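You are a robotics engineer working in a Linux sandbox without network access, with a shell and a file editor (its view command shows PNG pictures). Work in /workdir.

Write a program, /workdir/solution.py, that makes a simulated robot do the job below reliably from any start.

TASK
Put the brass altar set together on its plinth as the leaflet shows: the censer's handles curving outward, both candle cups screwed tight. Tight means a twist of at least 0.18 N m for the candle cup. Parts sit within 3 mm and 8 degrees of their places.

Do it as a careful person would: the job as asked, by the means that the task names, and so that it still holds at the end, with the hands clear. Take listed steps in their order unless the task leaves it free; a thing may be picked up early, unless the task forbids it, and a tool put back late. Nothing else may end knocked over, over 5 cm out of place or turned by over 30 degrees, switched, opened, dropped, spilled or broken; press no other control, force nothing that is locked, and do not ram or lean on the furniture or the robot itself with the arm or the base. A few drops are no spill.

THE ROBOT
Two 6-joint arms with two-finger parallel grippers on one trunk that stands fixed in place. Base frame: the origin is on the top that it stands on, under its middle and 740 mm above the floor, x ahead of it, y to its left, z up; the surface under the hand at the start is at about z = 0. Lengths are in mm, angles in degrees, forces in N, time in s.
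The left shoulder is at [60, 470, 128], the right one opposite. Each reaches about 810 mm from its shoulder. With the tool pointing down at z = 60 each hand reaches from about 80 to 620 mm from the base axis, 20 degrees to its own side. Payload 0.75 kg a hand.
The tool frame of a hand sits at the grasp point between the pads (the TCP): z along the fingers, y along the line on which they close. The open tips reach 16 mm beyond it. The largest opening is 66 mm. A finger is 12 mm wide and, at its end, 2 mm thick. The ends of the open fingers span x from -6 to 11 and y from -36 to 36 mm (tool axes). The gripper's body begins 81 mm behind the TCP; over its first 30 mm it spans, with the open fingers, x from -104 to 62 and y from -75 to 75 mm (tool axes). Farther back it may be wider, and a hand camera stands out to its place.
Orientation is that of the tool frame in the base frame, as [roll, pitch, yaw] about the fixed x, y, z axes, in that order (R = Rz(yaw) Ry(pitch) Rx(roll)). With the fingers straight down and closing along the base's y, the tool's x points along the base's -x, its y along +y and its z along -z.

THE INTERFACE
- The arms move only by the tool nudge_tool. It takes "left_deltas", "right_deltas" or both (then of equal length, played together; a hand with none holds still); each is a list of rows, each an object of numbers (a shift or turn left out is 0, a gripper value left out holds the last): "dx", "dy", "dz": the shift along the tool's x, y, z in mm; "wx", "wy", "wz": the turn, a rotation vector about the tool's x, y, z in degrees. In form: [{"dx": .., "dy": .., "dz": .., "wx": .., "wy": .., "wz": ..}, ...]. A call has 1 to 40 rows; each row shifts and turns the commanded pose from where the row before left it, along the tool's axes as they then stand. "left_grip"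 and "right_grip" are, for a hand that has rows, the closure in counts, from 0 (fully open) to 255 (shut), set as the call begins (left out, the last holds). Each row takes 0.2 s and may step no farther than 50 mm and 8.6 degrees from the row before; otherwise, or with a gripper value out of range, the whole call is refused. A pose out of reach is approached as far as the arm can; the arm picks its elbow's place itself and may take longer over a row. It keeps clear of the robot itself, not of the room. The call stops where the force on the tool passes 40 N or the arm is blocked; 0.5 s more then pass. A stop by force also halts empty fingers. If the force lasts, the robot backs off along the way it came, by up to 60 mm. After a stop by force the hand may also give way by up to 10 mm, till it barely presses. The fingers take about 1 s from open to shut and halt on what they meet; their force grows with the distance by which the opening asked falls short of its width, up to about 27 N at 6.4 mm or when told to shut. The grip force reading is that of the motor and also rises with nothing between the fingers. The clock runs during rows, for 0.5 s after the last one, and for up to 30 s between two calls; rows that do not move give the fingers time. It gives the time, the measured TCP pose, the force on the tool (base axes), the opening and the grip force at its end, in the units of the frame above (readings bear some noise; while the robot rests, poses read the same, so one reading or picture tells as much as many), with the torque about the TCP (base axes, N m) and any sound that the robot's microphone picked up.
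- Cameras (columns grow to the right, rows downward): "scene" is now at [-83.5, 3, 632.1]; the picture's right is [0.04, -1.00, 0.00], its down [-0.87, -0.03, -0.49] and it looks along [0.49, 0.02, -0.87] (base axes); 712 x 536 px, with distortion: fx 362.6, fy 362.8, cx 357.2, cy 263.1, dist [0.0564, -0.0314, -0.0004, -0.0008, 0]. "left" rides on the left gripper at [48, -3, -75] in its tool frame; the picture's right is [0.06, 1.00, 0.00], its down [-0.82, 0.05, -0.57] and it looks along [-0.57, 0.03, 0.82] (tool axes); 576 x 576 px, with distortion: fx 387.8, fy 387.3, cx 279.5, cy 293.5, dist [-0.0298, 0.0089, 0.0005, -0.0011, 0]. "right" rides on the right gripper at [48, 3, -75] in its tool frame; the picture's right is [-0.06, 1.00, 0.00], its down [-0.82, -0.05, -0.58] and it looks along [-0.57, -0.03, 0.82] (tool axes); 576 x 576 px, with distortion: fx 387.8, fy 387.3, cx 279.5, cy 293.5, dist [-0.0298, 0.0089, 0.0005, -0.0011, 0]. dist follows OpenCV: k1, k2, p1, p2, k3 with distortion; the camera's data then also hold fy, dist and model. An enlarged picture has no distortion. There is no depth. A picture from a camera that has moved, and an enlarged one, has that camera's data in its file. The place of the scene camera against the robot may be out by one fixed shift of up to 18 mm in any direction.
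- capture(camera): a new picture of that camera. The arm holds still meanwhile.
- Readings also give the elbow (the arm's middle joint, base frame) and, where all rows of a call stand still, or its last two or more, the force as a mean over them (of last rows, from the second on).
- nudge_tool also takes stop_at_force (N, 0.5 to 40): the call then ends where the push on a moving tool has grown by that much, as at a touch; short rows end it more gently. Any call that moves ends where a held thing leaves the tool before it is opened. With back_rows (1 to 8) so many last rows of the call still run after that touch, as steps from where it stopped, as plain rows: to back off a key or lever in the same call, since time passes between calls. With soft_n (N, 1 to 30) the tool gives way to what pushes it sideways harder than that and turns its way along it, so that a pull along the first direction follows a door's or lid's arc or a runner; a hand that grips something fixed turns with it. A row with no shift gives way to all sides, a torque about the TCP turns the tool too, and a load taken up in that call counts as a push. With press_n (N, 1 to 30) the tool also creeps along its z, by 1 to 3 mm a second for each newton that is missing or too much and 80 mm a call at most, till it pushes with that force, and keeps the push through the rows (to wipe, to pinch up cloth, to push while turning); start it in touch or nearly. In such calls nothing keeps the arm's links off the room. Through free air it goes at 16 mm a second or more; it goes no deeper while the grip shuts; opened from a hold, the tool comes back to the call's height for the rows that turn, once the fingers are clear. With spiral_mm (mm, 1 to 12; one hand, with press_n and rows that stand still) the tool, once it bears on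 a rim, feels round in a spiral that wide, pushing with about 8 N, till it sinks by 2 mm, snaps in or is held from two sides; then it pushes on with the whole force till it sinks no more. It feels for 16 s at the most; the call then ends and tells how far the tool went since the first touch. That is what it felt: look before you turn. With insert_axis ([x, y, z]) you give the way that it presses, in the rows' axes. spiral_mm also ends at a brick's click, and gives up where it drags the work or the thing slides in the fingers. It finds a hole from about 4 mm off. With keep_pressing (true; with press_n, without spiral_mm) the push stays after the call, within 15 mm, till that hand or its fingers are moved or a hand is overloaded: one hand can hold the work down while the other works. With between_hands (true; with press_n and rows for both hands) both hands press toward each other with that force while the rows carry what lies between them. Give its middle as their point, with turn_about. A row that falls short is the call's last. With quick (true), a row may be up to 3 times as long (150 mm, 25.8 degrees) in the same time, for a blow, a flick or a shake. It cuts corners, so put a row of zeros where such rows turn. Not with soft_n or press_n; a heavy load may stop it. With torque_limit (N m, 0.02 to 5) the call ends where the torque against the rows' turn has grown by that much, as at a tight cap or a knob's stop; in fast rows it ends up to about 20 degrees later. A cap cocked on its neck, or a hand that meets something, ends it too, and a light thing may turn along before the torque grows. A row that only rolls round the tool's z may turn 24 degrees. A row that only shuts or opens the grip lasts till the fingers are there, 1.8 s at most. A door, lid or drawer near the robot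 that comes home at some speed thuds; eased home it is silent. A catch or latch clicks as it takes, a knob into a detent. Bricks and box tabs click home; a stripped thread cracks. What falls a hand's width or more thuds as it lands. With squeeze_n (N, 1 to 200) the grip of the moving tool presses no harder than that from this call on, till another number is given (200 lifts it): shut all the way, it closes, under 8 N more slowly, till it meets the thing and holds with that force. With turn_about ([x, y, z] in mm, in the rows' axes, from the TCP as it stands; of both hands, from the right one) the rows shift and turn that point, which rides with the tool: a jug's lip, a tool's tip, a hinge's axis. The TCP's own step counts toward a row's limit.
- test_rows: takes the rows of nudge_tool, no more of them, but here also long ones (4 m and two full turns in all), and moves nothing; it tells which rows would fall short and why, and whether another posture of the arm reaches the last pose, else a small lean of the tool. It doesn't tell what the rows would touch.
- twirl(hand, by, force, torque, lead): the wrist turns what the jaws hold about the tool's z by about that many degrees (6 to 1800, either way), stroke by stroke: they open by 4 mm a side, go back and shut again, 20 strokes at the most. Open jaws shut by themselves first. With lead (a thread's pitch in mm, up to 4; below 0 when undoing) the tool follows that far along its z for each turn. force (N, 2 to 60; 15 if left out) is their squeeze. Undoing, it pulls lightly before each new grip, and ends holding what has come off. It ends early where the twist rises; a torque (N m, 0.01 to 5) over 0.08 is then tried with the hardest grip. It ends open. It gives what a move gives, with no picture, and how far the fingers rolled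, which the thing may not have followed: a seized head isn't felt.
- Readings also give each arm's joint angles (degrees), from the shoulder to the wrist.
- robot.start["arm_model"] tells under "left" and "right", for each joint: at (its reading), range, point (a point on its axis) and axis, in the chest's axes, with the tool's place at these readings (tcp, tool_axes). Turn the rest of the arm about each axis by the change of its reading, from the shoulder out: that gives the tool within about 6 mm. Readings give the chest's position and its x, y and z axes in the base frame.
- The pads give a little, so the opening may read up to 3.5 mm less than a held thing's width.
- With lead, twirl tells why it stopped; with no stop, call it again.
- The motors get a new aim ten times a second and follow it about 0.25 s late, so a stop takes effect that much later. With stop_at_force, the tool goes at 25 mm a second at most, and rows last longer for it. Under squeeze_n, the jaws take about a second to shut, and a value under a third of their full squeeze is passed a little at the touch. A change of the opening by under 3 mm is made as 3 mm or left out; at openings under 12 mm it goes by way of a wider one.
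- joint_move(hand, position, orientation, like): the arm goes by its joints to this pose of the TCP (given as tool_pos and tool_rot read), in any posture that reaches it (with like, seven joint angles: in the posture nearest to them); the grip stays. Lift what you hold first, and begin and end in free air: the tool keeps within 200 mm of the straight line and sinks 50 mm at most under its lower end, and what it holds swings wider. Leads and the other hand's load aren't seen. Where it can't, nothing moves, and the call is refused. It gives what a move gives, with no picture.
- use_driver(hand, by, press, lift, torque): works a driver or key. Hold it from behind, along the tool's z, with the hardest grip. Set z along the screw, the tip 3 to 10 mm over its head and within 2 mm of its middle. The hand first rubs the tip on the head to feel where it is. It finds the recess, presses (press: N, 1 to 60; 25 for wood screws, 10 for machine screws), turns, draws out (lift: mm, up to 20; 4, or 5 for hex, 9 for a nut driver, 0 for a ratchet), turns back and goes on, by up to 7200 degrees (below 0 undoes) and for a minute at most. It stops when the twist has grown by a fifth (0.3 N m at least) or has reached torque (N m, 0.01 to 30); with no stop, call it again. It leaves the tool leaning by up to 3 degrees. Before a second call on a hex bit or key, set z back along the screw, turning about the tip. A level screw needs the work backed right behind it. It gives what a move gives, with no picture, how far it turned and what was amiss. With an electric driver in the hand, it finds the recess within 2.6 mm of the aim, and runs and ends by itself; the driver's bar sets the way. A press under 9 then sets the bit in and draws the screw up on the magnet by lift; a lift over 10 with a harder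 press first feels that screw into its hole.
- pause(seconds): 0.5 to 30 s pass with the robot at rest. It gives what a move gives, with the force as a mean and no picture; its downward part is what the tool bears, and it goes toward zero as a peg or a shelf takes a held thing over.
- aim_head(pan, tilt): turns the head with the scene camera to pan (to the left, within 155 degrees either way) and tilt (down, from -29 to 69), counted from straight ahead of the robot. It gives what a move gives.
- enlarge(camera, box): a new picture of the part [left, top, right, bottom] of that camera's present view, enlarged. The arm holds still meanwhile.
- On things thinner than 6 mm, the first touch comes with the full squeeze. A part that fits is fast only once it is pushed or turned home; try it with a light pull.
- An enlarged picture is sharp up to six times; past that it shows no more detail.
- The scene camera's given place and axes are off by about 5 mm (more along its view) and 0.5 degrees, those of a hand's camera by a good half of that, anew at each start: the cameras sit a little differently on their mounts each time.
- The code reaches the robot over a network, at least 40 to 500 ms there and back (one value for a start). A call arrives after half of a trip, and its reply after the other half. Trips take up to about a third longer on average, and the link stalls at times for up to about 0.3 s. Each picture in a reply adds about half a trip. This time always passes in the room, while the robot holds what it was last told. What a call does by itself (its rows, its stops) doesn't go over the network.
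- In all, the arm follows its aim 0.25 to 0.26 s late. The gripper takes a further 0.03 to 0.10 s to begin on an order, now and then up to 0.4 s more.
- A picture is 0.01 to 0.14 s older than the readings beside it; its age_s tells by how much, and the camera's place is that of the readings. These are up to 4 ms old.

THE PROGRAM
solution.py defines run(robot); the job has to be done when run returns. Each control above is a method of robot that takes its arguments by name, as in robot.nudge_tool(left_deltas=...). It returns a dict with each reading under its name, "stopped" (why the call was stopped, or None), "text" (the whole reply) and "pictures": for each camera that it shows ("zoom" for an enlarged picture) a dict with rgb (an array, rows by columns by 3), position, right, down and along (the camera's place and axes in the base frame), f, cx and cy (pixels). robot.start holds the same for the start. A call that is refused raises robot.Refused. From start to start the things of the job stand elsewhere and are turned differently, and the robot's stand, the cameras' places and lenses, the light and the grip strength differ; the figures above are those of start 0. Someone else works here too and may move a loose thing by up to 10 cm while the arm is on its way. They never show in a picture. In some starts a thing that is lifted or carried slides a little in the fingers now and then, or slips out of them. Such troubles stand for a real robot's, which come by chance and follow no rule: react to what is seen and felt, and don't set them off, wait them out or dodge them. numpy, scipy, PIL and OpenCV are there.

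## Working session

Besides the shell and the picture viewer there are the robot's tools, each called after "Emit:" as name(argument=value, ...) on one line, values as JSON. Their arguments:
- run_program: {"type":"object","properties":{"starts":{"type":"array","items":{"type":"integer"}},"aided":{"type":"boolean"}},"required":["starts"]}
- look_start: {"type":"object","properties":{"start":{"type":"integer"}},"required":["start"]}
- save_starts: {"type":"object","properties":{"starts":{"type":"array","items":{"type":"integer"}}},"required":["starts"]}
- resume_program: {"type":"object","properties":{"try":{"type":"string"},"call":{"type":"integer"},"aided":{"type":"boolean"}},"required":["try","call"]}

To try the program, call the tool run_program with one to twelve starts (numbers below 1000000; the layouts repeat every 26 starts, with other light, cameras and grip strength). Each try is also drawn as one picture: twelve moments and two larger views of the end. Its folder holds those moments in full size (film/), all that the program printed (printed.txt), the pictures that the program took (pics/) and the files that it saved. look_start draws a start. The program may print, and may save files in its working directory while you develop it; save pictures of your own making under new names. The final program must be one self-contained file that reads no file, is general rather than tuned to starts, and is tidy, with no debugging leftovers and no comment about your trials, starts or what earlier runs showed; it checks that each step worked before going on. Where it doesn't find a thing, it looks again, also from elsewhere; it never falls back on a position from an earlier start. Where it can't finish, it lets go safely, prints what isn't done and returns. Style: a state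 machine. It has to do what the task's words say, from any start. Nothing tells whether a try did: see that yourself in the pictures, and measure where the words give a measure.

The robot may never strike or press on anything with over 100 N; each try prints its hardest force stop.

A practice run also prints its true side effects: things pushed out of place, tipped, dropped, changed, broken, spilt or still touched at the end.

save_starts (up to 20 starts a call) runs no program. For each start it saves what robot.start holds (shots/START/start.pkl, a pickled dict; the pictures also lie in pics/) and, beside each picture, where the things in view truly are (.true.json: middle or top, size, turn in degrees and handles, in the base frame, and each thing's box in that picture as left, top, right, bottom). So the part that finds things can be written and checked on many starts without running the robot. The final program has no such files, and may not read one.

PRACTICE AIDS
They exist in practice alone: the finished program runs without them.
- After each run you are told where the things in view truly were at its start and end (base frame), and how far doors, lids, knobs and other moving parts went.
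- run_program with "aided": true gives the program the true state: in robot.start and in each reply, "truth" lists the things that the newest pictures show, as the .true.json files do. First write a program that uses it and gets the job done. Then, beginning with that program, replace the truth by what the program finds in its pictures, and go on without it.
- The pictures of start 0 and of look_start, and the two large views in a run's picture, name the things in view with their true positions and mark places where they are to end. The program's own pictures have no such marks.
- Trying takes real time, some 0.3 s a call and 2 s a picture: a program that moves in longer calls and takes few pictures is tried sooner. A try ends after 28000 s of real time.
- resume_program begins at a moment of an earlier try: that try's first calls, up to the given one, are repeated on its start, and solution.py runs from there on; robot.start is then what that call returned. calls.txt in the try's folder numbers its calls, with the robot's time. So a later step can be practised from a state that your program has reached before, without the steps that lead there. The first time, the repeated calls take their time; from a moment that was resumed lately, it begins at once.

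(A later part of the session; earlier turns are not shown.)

```bash
cd /workdir; cat src/c_*.py
```

```text
from b_shapes import *


# ---------------------------------------------------------------- frames and how well they are known

class Frame:
    """A pose relative to a parent frame."""

    size = 6

    def __init__(self, T, parent=None):
        self.T, self.parent = T, parent

    def move(self, step):
        self.T = self.T @ from_twist(step)

    def levers(self):
        """The twists of the frame that a unit step in each of its unknowns brings about."""
        return np.eye(6)

    def chain(self):
        return [self] + (self.parent.chain() if self.parent else [])

    @property
    def world(self):
        return self.parent.world @ self.T if self.parent else self.T


class Body(Frame):
    """A frame with a shape."""

    def __init__(self, mesh, T, parent=None):
        super().__init__(T, parent)
        self.mesh = mesh

    @property
    def middle(self):
        return apply(self.world, self.mesh.middle)


class Belief:
    """The joint uncertainty of all frames that pictures can correct."""

    def __init__(self):
        self.slots, self.covariance = {}, np.zeros((0, 0))

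    def reset(self, frame, sigma, axes=None):
        """Starts the frame's uncertainty anew."""
        if frame not in self.slots:
            self.slots[frame] = np.arange(frame.size) + len(self.covariance)
            self.covariance = np.pad(self.covariance, (0, frame.size))
        slot = self.slots[frame]
        self.covariance[slot, :] = self.covariance[:, slot] = 0
        self.loosen(frame, sigma, axes)

    def loosen(self, frame, sigma, axes=None):
        """Adds uncertainty: mm along and degrees about the axes of a pose in the world, or the frame's own."""
        spread = np.diag(np.asarray(sigma, float))
        if axes is not None:
            T = inverse(frame.world) @ axes
            R, swept = T[:3, :3], np.radians(np.cross(T[:3, 3], T[:3, :3].T)).T
            spread = np.block([[R, swept], [np.zeros((3, 3)), R]]) @ spread
        self.covariance[np.ix_(self.slots[frame], self.slots[frame])] += spread @ spread.T

    def fade(self, frame, keep, sigma):
        """Keeps only a share of what is known of a frame that wanders about its parent."""
        frame.T = from_twist(to_twist(frame.T) * keep)
        self.covariance[self.slots[frame], :] *= keep
        self.covariance[:, self.slots[frame]] *= keep
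        self.loosen(frame, np.sqrt(1 - keep ** 2) * np.asarray(sigma))

    def forget(self, frame):
        kept = np.setdiff1d(np.arange(len(self.covariance)), self.slots.pop(frame))
        self.covariance = self.covariance[np.ix_(kept, kept)]
        self.slots = {other: np.searchsorted(kept, slot) for other, slot in self.slots.items()}

    def move(self, step):
        for frame, slot in self.slots.items():
            frame.move(step[slot])

    def save(self):
        return dict(self.slots), self.covariance.copy(), [dict(vars(frame)) for frame in self.slots]

    def restore(self, saved):
        self.slots, self.covariance = dict(saved[0]), saved[1].copy()
        for frame, state in zip(self.slots, saved[2]):
            vars(frame).update(state)

    def levers(self, body, camera, points, slopes):
        """How the unknowns move points of a body, relative to a camera, along the given directions."""
        J = np.zeros((len(points), len(self.covariance)))
        carrying, viewing = body.chain(), camera.chain()
        for frame in set(carrying) ^ set(viewing):
            if frame in self.slots:
                T = frame.world
                turning = np.radians(np.cross(points - T[:3, 3], slopes))
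                J[:, self.slots[frame]] = np.c_[slopes @ T[:3, :3], turning @ T[:3, :3]] @ frame.levers()
                J[:, self.slots[frame]] *= 1 if frame in carrying else -1
        return J

    def doubt(self, body, point, other):
        """The covariance, in world axes, of a point of a body relative to another frame."""
        J = self.levers(body, other, np.tile(apply(body.world, point), (3, 1)), np.eye(3))
        return J @ self.covariance @ J.T


# ---------------------------------------------------------------- pictures

TABLE = np.array([(-130, -680), (730, 680)])


def on_table(points, border=0):
    """Which points lie over the part of the table on which things can be."""
    return np.all((points[..., :2] > TABLE[0] + border) & (points[..., :2] < TABLE[1] - border), axis=-1)


def camera_pose(picture):
    axes = np.array([picture["right"], picture["down"], picture["along"]], float).T
    return pose(orthonormal(axes), picture["position"])


def lens_matrix(picture):
    return np.array([[picture["f"], 0, picture["cx"]], [0, picture.get("fy", picture["f"]), picture["cy"]], [0, 0, 1.0]])


class View:
    """An undistorted picture and the frame of the camera that took it."""

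    def __init__(self, picture, frame):
        K = lens_matrix(picture)
        self.frame, self.focal, self.centre = frame, K.diagonal()[:2], K[:2, 2]
        rgb = np.ascontiguousarray(picture["rgb"], np.uint8)
        self.size = np.array(rgb.shape[1::-1])
        if picture.get("dist") is not None:
            maps = cv2.initUndistortRectifyMap(K, np.asarray(picture["dist"], float), None, K,
                                               rgb.shape[1::-1], cv2.CV_32FC1)
            rgb = cv2.remap(rgb, *maps, cv2.INTER_CUBIC, borderMode=cv2.BORDER_REPLICATE)
        self.rgb = cv2.GaussianBlur(rgb.astype(np.float32), (0, 0), 0.6)

    def pixels(self, points):
        """Pixels of points given in the camera's frame."""
        return points[..., :2] / np.maximum(points[..., 2:], 1.0) * self.focal + self.centre

    def project(self, points):
        return self.pixels(apply(inverse(self.frame.world), points))

    def scale(self, point):
        """Pixels to the millimetre at a point."""
        return self.focal[0] / max(apply(inverse(self.frame.world), point)[2], 1.0)

    def rays(self, pixels):
        flat = (np.asarray(pixels, float) - self.centre) / self.focal
        return np.concatenate([flat, np.ones(flat.shape[:-1] + (1,))], axis=-1)

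    def on_level(self, pixels, z):
        """Where the lines of sight through the pixels reach the height z."""
        T = self.frame.world
        d = self.rays(pixels) @ T[:3, :3].T
        return T[:3, 3] + d * (z - T[2, 3]) / np.minimum(d[..., 2:], -1e-3)

    def holds(self, pixels, border=0):
        return np.all((pixels >= border) & (pixels <= self.size - 1 - border), axis=-1)

    def shows(self, body):
        """Whether a fair part of a body, or a large patch of it, lies in the picture."""
        points = apply(inverse(self.frame.world) @ body.world, body.mesh.sparse)
        share = np.mean(self.holds(self.pixels(points)) & (points[:, 2] > 20))
        return share > min(0.5, (25 / body.mesh.radius) ** 2)

    def sample(self, pixels):
        return cv2.remap(self.rgb, pixels.astype(np.float32), None, cv2.INTER_LINEAR, borderMode=cv2.BORDER_REPLICATE)

    @cached_property
    def tones(self):
        """For each material a map from -1 to 1 of how much a pixel looks like it."""
        logs = np.log(np.maximum(self.rgb, 0) + 12)
        red, yellow = logs[..., 0] - logs[..., 1], logs[..., 1] - logs[..., 2]
        columns, rows = np.mgrid[4:self.size[0]:8, 4:self.size[1]:8].reshape(2, -1)
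        table = on_table(self.on_level(np.c_[columns, rows], 0)) & (red + yellow < -0.2)[rows, columns]
        if table.sum() > 100:
            red = red - np.median(red[rows, columns][table]) - 0.21
            yellow = yellow - np.median(yellow[rows, columns][table]) - 0.17
        brass = (yellow - 0.6 * red - 0.27) / 0.12
        glare = (self.rgb[..., :2].min(2) - 225) / 30
        maps = {"brass": np.maximum(brass, np.minimum(glare, 0.4)),
                "red wood": np.minimum(red - 0.17, red - yellow - 0.12) / 0.1,
                "light wood": np.minimum(np.minimum(red - 0.08, yellow - 0.12), 0.15 - np.abs(yellow - red - 0.03)) / 0.06,
                "paper": np.minimum((0.3 - np.abs(red + yellow - 0.11)) / 0.1, logs.mean(2) * 3 - 12.5)}
        return {material: np.clip(tone, -1, 1) for material, tone in maps.items()}

    def cast(self, bodies, pixels):
        """For each pixel the index of the nearest body (-1 for none) and its depth."""
        rays = self.rays(pixels).astype(np.float32)
        nearness, index = np.full(len(rays), 1e-6, np.float32), np.full(len(rays), -1)
        to_camera = inverse(self.frame.world)
        for k, body in enumerate(bodies):
            vertices = apply(to_camera @ body.world, body.mesh.vertices)
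            if vertices[:, 2].max() < 1:
                continue
            outline = self.pixels(vertices)
            near = np.flatnonzero(np.all((pixels >= outline.min(0)) & (pixels <= outline.max(0)), axis=1))
            if not len(near):
                continue
            a, b, c = vertices[body.mesh.faces.T]
            planes = np.array([np.cross(b, c), np.cross(c, a), np.cross(a, b)])
            volume = np.sum(planes[0] * a, axis=1)
            front = volume < -1e-3
            if not front.any():
                continue
            planes = (planes[:, front] / volume[front, None]).astype(np.float32)
            u, v, w = planes @ rays[near].T
            found = ((u + v + w) * (np.minimum(np.minimum(u, v), w) >= 0)).max(0)
            nearer = found > nearness[near]
            nearness[near[nearer]], index[near[nearer]] = found[nearer], k
        return index, 1 / nearness

    def paint(self, canvas, mesh, T, value, zoom=1.0, corner=(0, 0)):
        """Fills the silhouette of a mesh on a canvas that shows the picture, zoomed, from a corner on."""
        T = inverse(self.frame.world) @ T
        vertices = apply(T, mesh.vertices)
        front = np.sum((mesh.normals @ T[:3, :3].T) * vertices[mesh.faces[:, 0]], axis=1) < 0
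        faces = mesh.faces[front & (vertices[mesh.faces, 2].min(1) > 10)]
        pixels = (self.pixels(vertices) + 0.5) * zoom - 0.5 - corner
        for triangle in np.round(np.clip(pixels, -3e4, 3e4) * 8).astype(np.int32)[faces]:
            cv2.fillConvexPoly(canvas, triangle, value, cv2.LINE_8, 3)

    def hiding(self, body, bodies):
        """The bodies that may cover the given one or be taken for it."""
        eye = self.frame.world[:3, 3]
        distance = np.linalg.norm(body.middle - eye)
        return [other for other in bodies if other is not body and (
            other.mesh.material == body.mesh.material
            or other.mesh.material in ("black", "brass") and np.linalg.norm(other.middle - eye) < distance + 20)]


class Camera(Frame):
    """The frame of one of the robot's cameras, and its pictures."""

    def __init__(self, robot, name, T, parent):
        super().__init__(T, parent)
        self.robot, self.name = robot, name
        lens = robot.start["pictures"][name]
        self.matrix, self.distortion = lens_matrix(lens), np.asarray(lens.get("dist", np.zeros(5)), float)
        self.resolution = np.array(lens["rgb"].shape[1::-1])

    def view(self):
        return View(self.robot.capture(camera=self.name)["pictures"][self.name], self)

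    def closeup(self, point, radius):
        """An enlarged view of what lies within a radius of a point."""
        seen = np.maximum(apply(inverse(self.world), point), (-np.inf, -np.inf, 1.0))
        flat = np.clip(seen / seen[2], -1.2, 1.2)
        middle = cv2.projectPoints(flat[None], np.zeros(3), np.zeros(3), self.matrix, self.distortion)[0].ravel()
        half = np.clip(radius * self.matrix[0, 0] * np.linalg.norm(flat) / seen[2], 48, self.resolution.min() / 2 - 1)
        middle = np.clip(middle, half, self.resolution - half)
        box = [int(v) for v in np.r_[middle - half, middle + half]]
        return View(self.robot.enlarge(camera=self.name, box=box)["pictures"]["zoom"], self)


class Evidence:
    """A view's tone of one material, zoomed, and without an opinion where certain bodies are."""

    def __init__(self, view, material, hiding, zoom):
        self.view, self.zoom = view, zoom
        self.tone = cv2.resize(view.tones[material], None, fx=zoom, fy=zoom, interpolation=cv2.INTER_AREA)
        hidden = np.zeros(self.tone.shape, np.uint8)
        for body in hiding:
            view.paint(hidden, body.mesh, body.world, 1, zoom)
        self.tone[cv2.dilate(hidden, np.ones((3, 3))) > 0] = 0

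    def blobs(self, least):
        """The pixels, in the view, of each patch on the table that is larger than so many square millimetres."""
        count, labels = cv2.connectedComponents((self.tone > 0.45).astype(np.uint8))
        blobs = []
        for label in np.flatnonzero(np.bincount(labels.ravel())[1:] > 5) + 1:
            pixels = (np.argwhere(labels == label)[:, ::-1] + 0.5) / self.zoom - 0.5
            point = self.view.on_level(pixels.mean(0), 20)
            if on_table(point) and len(pixels) > least * (self.view.scale(point) * self.zoom) ** 2:
                blobs.append(pixels)
        return sorted(blobs, key=len, reverse=True)

    def match(self, mesh, T, window):
        """Slides a silhouette about by up to so many pixels: its best score, 2 at most, and its offset there."""
        window = int(window * self.zoom) + 1
        pixels = self.view.project(apply(T, mesh.vertices)) * self.zoom
        low, high = (np.clip(p, -window, np.array(self.tone.shape[::-1]) + window).astype(int)
                     for p in (pixels.min(0), pixels.max(0)))
        corner, size = low - 5, high - low + 11
        inside = np.zeros(size[::-1], np.uint8)
        self.view.paint(inside, mesh, T, 1, self.zoom, corner)
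        if not inside.any():
            return 0.0, np.zeros(2)
        ring = cv2.dilate(inside, np.ones((7, 7))) - inside
        template = (inside / inside.sum() - ring / max(ring.sum(), 1)).astype(np.float32)
        patch = cv2.warpAffine(self.tone, np.c_[np.eye(2), window - corner], tuple(map(int, size + 2 * window)))
        _, score, _, best = cv2.minMaxLoc(cv2.matchTemplate(patch, template, cv2.TM_CCORR))
        return score, (np.array(best) - window) / self.zoom


# ---------------------------------------------------------------- fitting shapes to pictures

# The mix of the logarithms of red, green and blue by which a material stands out from the others.
STANDS_OUT = {"brass": (0, 1, -1), "red wood": (1, -1, 0), "light wood": (1, 0, -1), "paper": (1, 0, -0.5),
              "black": (0, -0.4, -0.4)}
# Rounded, varnished edges mirror the table, which blurs the outline by so many millimetres.
OUTLINE_BLUR = {"red wood": 0.6, "light wood": 0.4}
Marks = namedtuple("Marks", "view body points normals targets weights outline found")


def edge_samples(view, body, bodies, spacing=5.0):
    """Visible points on a body's edges, their normals in the picture, and which of them are outline."""
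    mesh = body.mesh
    T = inverse(view.frame.world) @ body.world
    vertices = apply(T, mesh.vertices)
    front = (np.sum((mesh.normals @ T[:3, :3].T) * vertices[mesh.faces[:, 0]], axis=1) < 0)[mesh.sides]
    drawn = (front[:, 0] != front[:, 1]) | (mesh.creased & front.all(1))
    edges = mesh.edges[drawn & (vertices[mesh.edges, 2].min(1) > 15)]
    ends = view.pixels(vertices[edges])
    lengths = np.linalg.norm(ends[:, 1] - ends[:, 0], axis=1)
    total = np.cumsum(lengths)
    places = np.arange(spacing / 2, lengths.sum(), max(spacing, lengths.sum() / 1200))
    k = np.searchsorted(total, places)
    along = 1 - (total[k] - places) / lengths[k]
    a, b = vertices[edges[k].T]
    points = a + (b - a) * (along * a[:, 2] / (along * a[:, 2] + (1 - along) * b[:, 2]))[:, None]
    normals = unit(ends[k, 1] - ends[k, 0])[:, ::-1] * (1, -1)
    inside = view.holds(view.pixels(points), 5)
    points, normals = points[inside], normals[inside]
    pixels = view.pixels(points)
    index, depth = view.cast(bodies, np.vstack([pixels, pixels + 1.5 * normals, pixels - 1.5 * normals]))
    index, depth = index.reshape(3, -1), depth.reshape(3, -1)
    alike = np.array([other.mesh.material in (mesh.material, "black") for other in bodies] + [False])[index[1:]]
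    mine = index[1:] == bodies.index(body)
    covered = (~mine & (depth[1:] < points[:, 2] - 4)).any(0)
    visible = (depth[0] > points[:, 2] - 0.7) & mine.any(0) & ~covered
    normals = np.where((alike[0] & ~alike[1])[:, None], -normals, normals)
    return apply(inverse(T), points[visible]), normals[visible], (alike[0] != alike[1])[visible]


def agreed_offsets(strength, offsets, normals, reach):
    """The offsets along the normals that come from the one shift which lays most edges on steps."""
    line = np.linspace(-reach, reach, 2 * int(min(2 * reach, 12)) + 1)
    shifts = np.stack(np.meshgrid(line, line), axis=-1).reshape(-1, 2)
    columns = np.clip(np.round((normals @ shifts.T - offsets[0]) * 2), 0, len(offsets) - 1).astype(int)
    scores = np.take_along_axis(strength, columns, axis=1).sum(0)
    return normals @ shifts[np.argmax(scores * (1 - 0.15 * np.sum(shifts ** 2, axis=1) / reach ** 2))]


def find_edges(view, body, samples, reach):
    """Looks along the normals of a body's edges for the matching steps in the picture."""
    points, normals, outline = samples
    if not len(points):
        return None
    material, scale = body.mesh.material, view.scale(apply(body.world, points.mean(0)))
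    pixels = view.project(apply(body.world, points))
    steps = np.arange(-np.ceil(reach) - 4, np.ceil(reach) + 4.1, 0.5)
    line = pixels[:, None] + normals[:, None] * steps[:, None]
    tangent = (normals[:, ::-1] * (1, -1))[:, None]
    colours = sum(view.sample(line + tangent * t) for t in (-1.5, 0, 1.5)) / 3
    logs = np.log(colours + 12)
    ratio = logs @ np.array(STANDS_OUT[material], np.float32)
    drop = (ratio[:, :-6] - ratio[:, 6:]) / 0.22
    change = np.linalg.norm(logs[:, :-4] - logs[:, 4:], axis=2)[:, 1:-1] / 0.22
    strength = np.maximum(np.where(outline[:, None], drop, change), 0)
    offsets = steps[3:-3]
    blur = 0.4 ** 2 + (scale * np.where(outline, OUTLINE_BLUR.get(material, 0.15), 0.15)) ** 2
    trust = np.where(outline, 1.0, 0.4) / blur
    apart = offsets - agreed_offsets(np.sqrt(strength) * np.sqrt(trust[:, None]), offsets, normals, reach)[:, None]
    peak = np.zeros(strength.shape, bool)
    peak[:, 1:-1] = (strength[:, 1:-1] >= strength[:, :-2]) & (strength[:, 1:-1] > strength[:, 2:])
    window = np.where(outline, np.maximum(0.7 * reach, 4 * np.sqrt(blur)), 2.0)[:, None]
    score = np.tanh(strength / 1.5) * np.exp(-0.5 * (apart / window) ** 2) * peak * (np.abs(apart) <= window)
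    best, rows = score.argmax(1), np.arange(len(points))
    found = (score[rows, best] > 0) & (strength[rows, best] > 0.55)

    # The edge lies where the colour changes fastest; a parabola gives the fraction of a pixel.
    patch = colours[rows[:, None], np.clip(best[:, None] + 3 + np.arange(-5, 6), 0, len(steps) - 1)]
    slope = np.einsum("nkc,nc->nk", patch[:, 2:] - patch[:, :-2], unit(patch[:, 8] - patch[:, 2]))
    top = slope[:, 2:-2].argmax(1) + 2
    before, middle, after = (slope[rows, top + d] for d in (-1, 0, 1))
    fraction = np.clip(0.5 * (before - after) / np.minimum(before - 2 * middle + after, -1e-6), -1, 1)
    offset = offsets[best] + 0.5 * (top - 4 + fraction)

    # Neighbouring points share their errors, so the outline and the inner edges count as a limited number of them.
    weights = found * np.tanh(strength[rows, best] / 1.5) * (outline | (reach < 10))
    weights *= trust / (1 + np.where(outline, weights[outline].sum(), weights[~outline].sum()) / 30)
    return Marks(view, body, points, normals, pixels + normals * offset[:, None], weights, outline, found)


def misses(marks):
    """How far, in pixels, each edge point lies from the step that was found for it."""
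    return np.sum((marks.view.project(apply(marks.body.world, marks.points)) - marks.targets) * marks.normals, axis=1)


class Fit:
    """Corrects a belief until the edges of bodies match the views: each sighting is a view and a body."""

    def __init__(self, belief, sightings, bodies, reach=None):
        self.belief = belief
        self.prior = np.linalg.inv(belief.covariance)
        self.moved = np.zeros(len(self.prior))
        reach = reach or self.align(sightings, bodies)
        for reach in [r for r in (30, 20, 12, 7, 4, 3, 2.5) if r <= reach]:
            marks = (find_edges(view, body, edge_samples(view, body, bodies), reach) for view, body in sightings)
            self.marks = [m for m in marks if m]
            for tolerance in (reach, reach * 0.6, reach * 0.45):
                information = self.adjust(tolerance)
        belief.covariance = np.linalg.inv(information)
        self.surprise = np.sqrt(self.moved @ self.prior @ self.moved)

    def move(self, step):
        self.belief.move(step)
        self.moved += step

    def levers(self, view, body, points, directions):
        """How many pixels the unknowns move points of a body along directions in the picture."""
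        camera, points = view.frame.world, apply(body.world, points)
        seen = apply(inverse(camera), points)
        slopes = directions * view.focal / np.maximum(seen[:, 2:], 20)
        slopes = np.c_[slopes, -np.sum(slopes * seen[:, :2], axis=1) / np.maximum(seen[:, 2], 20)]
        return self.belief.levers(body, view.frame, points, slopes @ camera[:3, :3].T)

    def align(self, sightings, bodies):
        """Slides uncertain bodies onto their colours, and tells how far their edges may still be out."""
        covariance = self.belief.covariance.copy()

        def spread(view, body, point):
            J = self.levers(view, body, np.array([point, point]), np.eye(2))
            return J, J @ covariance @ J.T

        for view, body in sightings:
            J, S = spread(view, body, body.mesh.middle)
            window = 3.5 * np.sqrt(np.linalg.eigvalsh(S)[-1])
            if window > 10 and body.mesh.material in view.tones:
                size = body.mesh.radius * view.scale(body.middle)
                evidence = Evidence(view, body.mesh.material, view.hiding(body, bodies), min(1.0, 60 / size))
                score, offset = evidence.match(body.mesh, body.world, min(window, 200))
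                if score > 0.4:
                    gain = covariance @ J.T @ np.linalg.inv(S + np.eye(2) * (1.5 + 0.02 * size) ** 2)
                    self.move(gain @ offset)
                    covariance -= gain @ J @ covariance
        variances = [np.trace(spread(view, body, corner)[1]) for view, body in sightings
                     for corner in (body.mesh.low, body.mesh.high)]
        return max(7, 3 * np.sqrt(max(variances, default=0)))

    def adjust(self, tolerance):
        """One robust least-squares step."""
        information, pull = self.prior.copy(), self.prior @ self.moved
        for marks in self.marks:
            J = self.levers(marks.view, marks.body, marks.points, marks.normals)
            used = np.flatnonzero(J.any(0))
            J, miss = J[:, used], misses(marks)
            weights = marks.weights / (1 + (miss / tolerance) ** 2) ** 2
            information[np.ix_(used, used)] += J.T @ (J * weights[:, None])
            pull[used] += J.T @ (miss * weights)
        self.move(-np.linalg.solve(information, pull))
        return information

    def agreement(self, body=None, view=None):
        """The share of outline points that the pictures bear out, and how many there are."""
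        chosen = [m for m in self.marks if body in (None, m.body) and view in (None, m.view)]
        hits = sum(np.sum(m.outline & m.found & (np.abs(misses(m)) < 1.0 + m.view.scale(m.body.middle) *
                                                 2 * OUTLINE_BLUR.get(m.body.mesh.material, 0.15))) for m in chosen)
        count = sum(np.sum(m.outline) for m in chosen)
        return hits / max(count, 1), count
```

```bash
cd /workdir; cat src/d_*.py src/e_*.py
```

```text
from c_vision import *


# ---------------------------------------------------------------- the arms

class Trouble(Exception):
    """A step did not go as planned."""


UPPER_ARM = np.array([59.55, 0.0, 300.0])
FOREARM, WRIST_TO_TOOL = 300.0, 199.8
JOINT_LIMITS = np.array([(-165, -92, 38, -165, 18, -165), (165, 62, 168, 165, 120, 165)], float)
ARM_BASE = Mesh("black", lathe([(115, -128), (115, -60), (70, 40)], 12), spacing=15)
UPPER_LINK = Mesh("black", stack([(z, -35, x, -52, 52) for z, x in ((-30, 35), (240, 35), (270, 90), (335, 90))]), spacing=15)
FORE_LINK = Mesh("black", loft([(70, 100, -30), (70, 90, 130), (60, 80, 330)]), spacing=15)

# How far things may be from where they are read: the joints, the shoulder's place and tilt, two lengths, the tool.
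LINKAGE_SIGMA = [2.5] * 6 + [2.5] * 3 + [0.6] * 2 + [2.5] * 2 + [1.2] * 3
SLACK_SIGMA = [0.4] * 3 + [0.12] * 3
MOUNT_SIGMA = [3.0] * 3 + [0.3] * 3


def link_poses(joints, lengths=(0.0, 0.0)):
    """The upper arm, the forearm and the tool, seen from the shoulder."""
    a, s, e, r, p, t = np.moveaxis(joints, -1, 0)
    upper = spin("z", a) @ spin("y", s)
    fore = upper @ shift(UPPER_ARM[0], 0, UPPER_ARM[2] + lengths[0]) @ spin("y", e)
    wrist = fore @ shift(z=FOREARM + lengths[1]) @ spin("z", r) @ spin("y", p) @ spin("z", t)
    return upper, fore, wrist @ shift(z=WRIST_TO_TOOL)


def joints_for(T):
    """The joint angles for tool poses seen from the shoulder; the arm is stretched where they are out of reach."""
    wrist = T[..., :3, 3] - WRIST_TO_TOOL * T[..., :3, 2]
    upper, offset = np.linalg.norm(UPPER_ARM), np.arctan2(UPPER_ARM[0], UPPER_ARM[2])
    bend = np.arccos(np.clip((np.sum(wrist ** 2, axis=-1) - upper ** 2 - FOREARM ** 2) / (2 * upper * FOREARM), -1, 1))
    lean = np.arctan2(np.hypot(wrist[..., 0], wrist[..., 1]), wrist[..., 2])
    lean = lean - np.arctan2(FOREARM * np.sin(bend), upper + FOREARM * np.cos(bend))
    a, s, e = heading(wrist), np.degrees(lean - offset), np.degrees(bend + offset)
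    M = inverse(spin("z", a) @ spin("y", s + e)) @ T
    p = np.degrees(np.arccos(np.clip(M[..., 2, 2], -1, 1)))
    return np.stack([a, s, e, heading(M[..., :2, 2]), p, 180 - heading(M[..., 2, :2]) % 360], axis=-1)


def strain(joints):
    """A cost that grows towards the joints' limits and is infinite beyond them."""
    room = np.minimum(joints - JOINT_LIMITS[0], JOINT_LIMITS[1] - joints)
    cost = np.sum(np.maximum(1 - room / (20, 20, 25, 60, 20, 30), 0) ** 2, axis=-1)
    return np.where(room.min(axis=-1) < 0, np.inf, cost)


class Linkage(Frame):
    """Where the tool is, given the joints' readings and the small errors of the arm."""

    size = len(LINKAGE_SIGMA)

    def __init__(self, shoulder):
        super().__init__(shoulder)
        self.shoulder, self.joints, self.errors = shoulder, np.zeros(6), np.zeros(self.size)

    def poses(self, joints, errors=None):
        errors = self.errors if errors is None else errors
        base = self.shoulder @ from_twist(np.r_[errors[6:11], 0])
        upper, fore, tool = link_poses(joints + errors[:6], errors[11:13])
        return base @ upper, base @ fore, base @ tool @ pose(p=errors[13:])

    def solve(self, T):
        """The readings at which the tool truly has the given poses."""
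        base = self.shoulder @ from_twist(np.r_[self.errors[6:11], 0])
        wanted = joints_for(inverse(base) @ T @ pose(p=-self.errors[13:]))
        longer = link_poses(wanted, self.errors[11:13])[2]
        return 2 * wanted - joints_for(longer) - self.errors[:6]

    def turn(self, joints):
        self.joints, self.T, self.known_levers = joints, self.poses(joints)[2], None

    def move(self, step):
        levers = self.known_levers
        self.errors = self.errors + step
        self.turn(self.joints)
        self.known_levers = levers

    def levers(self):
        if self.known_levers is None:
            moved = np.array([self.poses(self.joints, self.errors + step)[2] for step in np.eye(self.size) * 0.01])
            self.known_levers = to_twist(inverse(self.T) @ moved).T / 0.01
        return self.known_levers


class Arm:
    """One arm: its frames and bodies, and how it is moved despite the play of its joints."""

    def __init__(self, robot, side, belief):
        self.robot, self.side, self.belief = robot, side, belief
        self.shoulder = pose(p=np.add(robot.start["chest position"], robot.start["arm_model"][side]["point"][1]).round())
        self.linkage = Linkage(self.shoulder)
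        self.tool = Frame(np.eye(4), self.linkage)
        self.links = [Body(ARM_BASE, self.shoulder), Body(UPPER_LINK, np.eye(4)), Body(FORE_LINK, np.eye(4))]
        self.fingers = [Body(mesh, np.eye(4), self.tool) for mesh in FINGER_ENDS + FINGER_ROOTS]
        self.bodies = self.links + self.fingers + [Body(HAND, np.eye(4), self.tool)]
        mount = inverse(self.read_pose(robot.start)) @ camera_pose(robot.start["pictures"][side])
        self.camera = Camera(robot, side, mount, self.tool)
        for frame, sigma in ((self.linkage, LINKAGE_SIGMA), (self.tool, SLACK_SIGMA), (self.camera, MOUNT_SIGMA)):
            belief.reset(frame, sigma)
        self.take(robot.start)
        self.aim, self.aim_known = self.joints, False
        self.trim = np.zeros((2, 6))
        self.load = None

    @property
    def joints(self):
        return self.linkage.joints

    @property
    def pose(self):
        return self.tool.world

    def read_pose(self, reply):
        turn = Rotation.from_euler("xyz", reply[self.side + "_tool_rot"], degrees=True)
        return pose(turn.as_matrix(), reply[self.side + "_tool_pos"])

    def take(self, reply):
        self.reply, self.opening = reply, reply[self.side + "_opening"]
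        for finger, sign in zip(self.fingers, (1, -1, 1, -1)):
            finger.T = shift(y=sign * self.opening / 2)
        joints = joints_for(inverse(self.shoulder) @ self.read_pose(reply))
        self.belief.fade(self.tool, np.exp(-np.linalg.norm(joints - self.joints) / 60), SLACK_SIGMA)
        self.linkage.turn(joints)
        self.links[1].T, self.links[2].T, _ = self.linkage.poses(joints)

    def solve(self, T):
        return self.linkage.solve(T @ inverse(self.tool.T))

    def call(self, control, **arguments):
        """Runs one of the robot's controls; a stop or a refusal is trouble."""
        try:
            self.take(getattr(self.robot, control)(**arguments))
        except self.robot.Refused as refusal:
            self.aim, self.aim_known = self.joints, False
            raise Trouble(f"{control} was refused: {refusal}")
        if self.reply["stopped"]:
            self.aim, self.aim_known = self.joints, False
            raise Trouble(f"the {self.side} arm was stopped: {self.reply['stopped']}")

    def play_band(self, joints):
        """How far the aim leads each joint while it turns backwards, and while it turns forwards."""
        reach = (spin("y", joints[1])[0, :3] @ UPPER_ARM + FOREARM * np.sin(np.radians(joints[1] + joints[2]))) / 400
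        return self.trim + [(-0.12, -0.1 - 2.1 * reach, -0.6, -0.17, -0.27, -0.17),
                            (0.14, 0.55 - 0.85 * reach, 0.3, 0.17, 0.2, 0.15)]

    def regain(self):
        """Gives the arm an absolute aim where it stands, since rows only add to the last aim."""
        self.aim, self.aim_known = self.joints + self.play_band(self.joints).mean(0), True
        T = self.shoulder @ link_poses(self.aim)[2]
        self.call("joint_move", hand=self.side, position=T[:3, 3].tolist(),
                  orientation=Rotation.from_matrix(T[:3, :3]).as_euler("xyz", degrees=True).tolist())

    def follow(self, path, still=1, **options):
        """Takes the joints through the given readings, one to a row, and tells which way each went last."""
        aims, last, lead, ways = [self.aim], self.joints, self.aim - self.joints, np.zeros(6, int)
        for joints in path:
            moving = np.abs(joints - last) > 0.04
            ways, last = np.where(moving, np.sign(joints - last), ways), np.where(moving, joints, last)
            backwards, forwards = self.play_band(joints)
            aim = joints + np.select([ways > 0, ways < 0], [forwards, backwards], lead)
            distance, angle = gap(*link_poses(np.array([aims[-1], aim]))[2])
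            aims += list(np.linspace(aims[-1], aim, 2 + int(max(distance / 42, angle / 7.5)))[1:])
        poses = link_poses(np.array(aims + aims[-1:] * still))[2]
        rows = [dict(zip(("dx", "dy", "dz", "wx", "wy", "wz"), row))
                for row in to_twist(inverse(poses[:-1]) @ poses[1:]).tolist()]
        self.aim = aims[-1]
        for first in range(0, len(rows), 40):
            self.call("nudge_tool", **{self.side + "_deltas": rows[first:first + 40]}, **options)
        return ways

    def line(self, start, goal, pace):
        """Readings that take the tool straight from one pose to another, so many millimetres apart."""
        distance, angle = gap(start, goal)
        steps = 1 + int(max(distance, 4 * angle) / pace)
        return self.solve(np.array([blend(start, goal, f) for f in np.arange(1, steps + 1) / steps]))

    @staticmethod
    def sweep(corners, pace, ease=True):
        """Readings that lead through corners, the tool at most so many millimetres apart, gently at both ends."""
        dense = np.vstack([np.linspace(a, b, 12, endpoint=False) for a, b in zip(corners, corners[1:])] + [corners[-1]])
        poses = link_poses(dense)[2]
        distance, angle = gap(poses[:-1], poses[1:])
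        steps = np.maximum.reduce([distance, 4.5 * angle, 4.5 * np.abs(np.diff(dense, axis=0)).max(1)])
        along = np.r_[0, np.cumsum(steps)]
        ramp = np.cumsum(np.minimum(pace, (4 if ease else pace) * 1.7 ** np.arange(200.0).clip(0, 20)))
        half = np.r_[ramp[ramp < along[-1] / 2 - 2], along[-1] / 2]
        places = np.r_[half, along[-1] - half[-2::-1], along[-1]]
        return np.array([np.interp(places, along, column) for column in dense.T]).T

    def glide(self, goal, pace=4.0, free=True, **options):
        """Moves the tool straight to a pose; in free air, what it misses by improves the play bands."""
        path = self.line(self.pose, goal, pace)
        if np.any((path < JOINT_LIMITS[0] - 9) | (path > JOINT_LIMITS[1] + 5.5)):
            raise Trouble(f"the {self.side} arm cannot go straight there")
        ways = self.follow(path, **options)
        if free:
            self.trim += np.clip(path[-1] - self.joints, -1, 1) * np.where(ways == [[-1], [1]], 0.4, 0.15 * np.abs(ways))

    def settle(self, goal, point=PINCH, tolerance=0.5, tries=6):
        """Glides until a point of the tool is close enough to where the goal has it, and tells how close."""
        for attempt in range(tries + 1):
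            miss = apply(goal, point) - apply(self.pose, point)
            miss = np.linalg.norm(miss * (1, 1, 0.3))
            if attempt == tries or miss < tolerance * (1 + 0.15 * attempt) and gap(goal, self.pose)[1] < 1:
                return miss
            self.glide(goal)

    def grip(self, opening):
        counts = int(np.clip(255 * (1 - opening / FULL_OPENING), 0, 255))
        self.call("nudge_tool", **{self.side + "_deltas": [{"dx": 0.0}], self.side + "_grip": counts})
from d_arm import *


# ---------------------------------------------------------------- what is where

CAMERA_POLE = Body(Mesh("black", skin([lathe([(r, z)], 12)[0] + (x, 0, 0) for r, x, z in (
    (60, 0, 0), (60, 0, 20), (38, -9, 21), (38, -200, 450))]), spacing=15), np.eye(4))
ON_THE_TABLE = (0.0, 0.0, 0.15, 0.25, 0.25, 0.0)
PERCHED = (0.0, 0.0, 8.0, 10.0, 10.0, 0.0)
PICTURE_SIGMA = (0.1, 0.1, 0.1, 0.04, 0.04, 0.04)
Guess = namedtuple("Guess", "score kind pose")


class Thing(Body):
    """A thing that pictures have shown; quality tells how well it matched them."""

    def __init__(self, kind, T):
        super().__init__(kind.mesh, T)
        self.kind, self.quality = kind, 0.0


def overlap(a, b):
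    """Whether two bodies come close as seen from above."""
    if np.linalg.norm((a.middle - b.middle)[:2]) > a.mesh.radius + b.mesh.radius:
        return False
    first, second = (apply(body.world, body.mesh.cloud)[:, :2] for body in (a, b))
    return KDTree(second).query(first[::5])[0].min() < 3


class World:
    """The arms, the things on the table, and the looking that keeps track of them."""

    def __init__(self, robot):
        self.robot, self.belief = robot, Belief()
        self.arms = [Arm(robot, side, self.belief) for side in ("left", "right")]
        stand = Frame(np.eye(4))
        self.head = Frame(np.eye(4), stand)
        self.eye = Camera(robot, "scene", np.eye(4), self.head)
        self.belief.reset(stand, (8, 8, 8, 0.05, 0.05, 0.05))
        self.belief.reset(self.eye, (4, 4, 6, 0.5, 0.5, 0.5))
        self.things, self.seated = [], {}

    @property
    def bodies(self):
        return self.things + [body for arm in self.arms for body in arm.bodies] + [CAMERA_POLE]

    @property
    def plinth(self):
        return next(iter(self.all_of(PLINTH)), None)

    def all_of(self, kind):
        return [thing for thing in self.things if thing.kind is kind]

    def loose(self, kind=None):
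        return [thing for thing in self.things if thing.parent is None and thing.kind in ([kind] if kind else PARTS)]

    def add(self, kind, T):
        """Adds a thing that lies on the table or, where it overlaps another, perhaps on that."""
        thing = Thing(kind, T)
        perched = kind in PARTS and any(overlap(thing, other) for other in self.things if other.kind is not LEAFLET)
        self.things.append(thing)
        self.belief.reset(thing, np.add(PERCHED if perched else ON_THE_TABLE, (15, 15, 0, 0, 0, 6)), pose(p=thing.middle))
        return thing

    def forget(self, thing):
        """Drops a thing, and all that it bears, from what is known."""
        for other in [other for other in self.things if thing in other.chain()]:
            self.things.remove(other)
            self.belief.forget(other)
        self.seated = {name: part for name, part in self.seated.items() if part in self.things}

    def attach(self, thing, parent, T, sigma, axes=None):
        """Puts a thing at a pose in the world, from where it moves with the parent."""
        thing.parent, thing.T = parent, inverse(parent.world) @ T if parent else T
        self.belief.reset(thing, sigma, axes)

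    def bearer(self, name):
        return self.seated[PLACES[name].bearer] if PLACES[name].bearer else self.plinth

    def seat(self, name):
        return self.bearer(name).world @ PLACES[name].seat

    # ------------------------------------------------------------ pictures

    def overview(self):
        picture = self.robot.capture(camera="scene")["pictures"]["scene"]
        self.head.T = camera_pose(picture)
        return View(picture, self.eye)

    def look(self, views, watched, reach=None):
        """Corrects the belief from the views, and tells which of the watched bodies they bear out."""
        for view in views:
            view.frame = Frame(np.eye(4), view.frame)
            self.belief.reset(view.frame, PICTURE_SIGMA)
        saved, shares = self.belief.save(), {}
        sightings = [(view, body) for body in watched for view in views if view.shows(body)]
        while sightings:
            self.fit = fit = Fit(self.belief, sightings, self.bodies, reach)
            shares = {body: fit.agreement(body) for _, body in sightings}
            shares = {body: share for body, (share, count) in shares.items() if count >= 10}
            worst = min(shares, key=shares.get, default=None)
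            if worst is None or shares[worst] > 0.5:
                break
            self.belief.restore(saved)
            sightings, shares = [(view, body) for view, body in sightings if body is not worst], {}
        for view in views:
            self.belief.forget(view.frame)
        return list(shares)

    # ------------------------------------------------------------ finding things

    def survey(self, view, zoom=True):
        """Forgets things that a view no longer shows where they were, and identifies what is new in it."""
        if not self.all_of(LEAFLET):
            self.find_leaflet(view)
        for kind in (PLINTH, BLOCK):
            for blob in [] if self.all_of(kind) else self.evidence(view, kind.mesh.material).blobs(600)[:2]:
                if self.identify(view, blob, [kind], zoom):
                    break
        for part in self.loose():
            if self.support(view, part) < 0.4:
                self.forget(part)
        tried = []
        for _ in range(30):
            blobs = [blob for blob in self.evidence(view, "brass").blobs(150)
                     if not any(np.abs(blob.mean(0) - pixel).max() < 2 for pixel in tried)]
            if not blobs or all(len(self.all_of(kind)) >= kind.count for kind in PARTS):
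                break
            tried.append(blobs[0].mean(0))
            self.identify(view, blobs[0], PARTS, zoom)

    def evidence(self, view, material, zoom=1.0):
        """What the view shows of a material, apart from the known bodies."""
        hiding = [body for body in self.bodies if body.mesh.material in (material, "black", "brass", "paper")]
        evidence = Evidence(view, material, hiding, min(1.0, zoom))
        if material != "brass":
            evidence.tone[Evidence(view, "brass", [], evidence.zoom).tone > 0.45] = 0
        return evidence

    def support(self, view, thing):
        """How much of a thing's colour the view shows where the thing should be visible."""
        points = apply(thing.world, thing.mesh.sparse)
        pixels = view.project(points)
        pixels = pixels[view.holds(pixels)]
        index = view.cast(self.bodies, pixels)[0]
        columns, rows = np.round(pixels[index == self.bodies.index(thing)]).astype(int).T
        if len(rows) < 0.3 * len(points):
            return 1.0
        return np.mean(cv2.dilate(view.tones[thing.mesh.material], np.ones((3, 3)))[rows, columns])

    def find_leaflet(self, view):
        """The leaflet stands facing the robot, so its near edge tells where to begin the fit."""
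        evidence = self.evidence(view, "paper")
        points = view.on_level(np.mgrid[:view.size[0], :view.size[1]].T, 0)
        evidence.tone[~on_table(points, 10) | (points[..., 0] < 200)] = 0
        for blob in evidence.blobs(15000)[:1]:
            points = view.on_level(blob, 0)
            front = np.percentile(points[:, 0], 3)
            y = np.mean(np.percentile(points[points[:, 0] < front + 50, 1], (2, 98)))
            leaflet = self.add(LEAFLET, shift(front + LEAFLET.mesh.high[1], y) @ spin("z", 90))
            view = copy.copy(view)
            view.frame = Frame(view.frame.world)
            Fit(self.belief, [(view, leaflet)], self.bodies, 12)

    def identify(self, view, blob, kinds, zoom):
        """Finds the kind and pose that best explain a patch of colour, and adds that thing."""
        points = view.on_level(blob, 20)
        extent = np.linalg.norm(points - points.mean(0), axis=1).max()
        close = self.eye.closeup(points.mean(0), extent + 50) if zoom else view
        best = None
        for rests in ("steady", "fallen"):
            guesses = self.guesses(close, view, blob, kinds, rests)
            for guess in map(partial(self.refine, close), guesses):
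                best = guess if best is None or guess.score > best.score else best
            if best and best.score > 0.85:
                break
        if best is None or best.score < 0.55:
            return None
        thing = self.add(best.kind, best.pose)
        thing.quality = best.score
        Fit(self.belief, [(close, thing)], self.bodies, 4)
        if len(self.all_of(best.kind)) > best.kind.count:
            self.forget(min(self.loose(best.kind), key=lambda part: part.quality))
        return thing

    def guesses(self, close, view, blob, kinds, rests):
        """The likeliest few ways in which things of the given kinds can lie to give that silhouette."""
        points = view.on_level(blob, 20)
        scale = close.scale(points.mean(0))
        extent = np.linalg.norm(points - points.mean(0), axis=1).max()
        evidence = self.evidence(close, kinds[0].mesh.material, min(1.0, 45 / extent) / scale)
        found = []
        for kind in kinds:
            for rest in getattr(kind, rests):
                height = apply(rest, kind.mesh.middle)[2]
                x, y, _ = view.on_level(blob.mean(0), height)
                pixel, tried = close.project((x, y, height)), []
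                for yaw in range(0, 360 // len(kind.copies) if abs(rest[2, 2]) > 0.99 else 360, 15 if kind.round else 10):
                    T = shift(x, y) @ spin("z", yaw) @ rest
                    score, offset = evidence.match(kind.mesh, T, (18 + 0.7 * abs(extent - kind.mesh.radius)) * scale)
                    tried.append(Guess(score, kind, pose(p=close.on_level(pixel + offset, height) - (x, y, height)) @ T))
                scores = np.array([guess.score for guess in tried])
                peaks = (scores >= np.roll(scores, 1)) & (scores >= np.roll(scores, -1))
                found += itertools.compress(tried, peaks)
        found.sort(key=lambda guess: -guess.score)
        return [guess for guess in found[:4] if guess.score > max(0.5, found[0].score - 0.35)]

    def refine(self, view, guess):
        """Fits a guess to the edges in a view and scores it from 0 to 1, leaving the belief as it was."""
        saved = self.belief.save()
        scale = view.scale(guess.pose[:3, 3])
        evidence = self.evidence(view, guess.kind.mesh.material, 1.5 / scale)
        thing = self.add(guess.kind, guess.pose)
        fit = Fit(self.belief, [(view, thing)], self.bodies, max(7, (3 + 0.06 * thing.mesh.radius) * scale))
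        score = 0.5 * fit.agreement()[0] + 0.25 * evidence.match(thing.mesh, thing.world, 0)[0]
        refined = Guess(score, guess.kind, thing.world)
        self.things.remove(thing)
        self.belief.restore(saved)
        return refined
```

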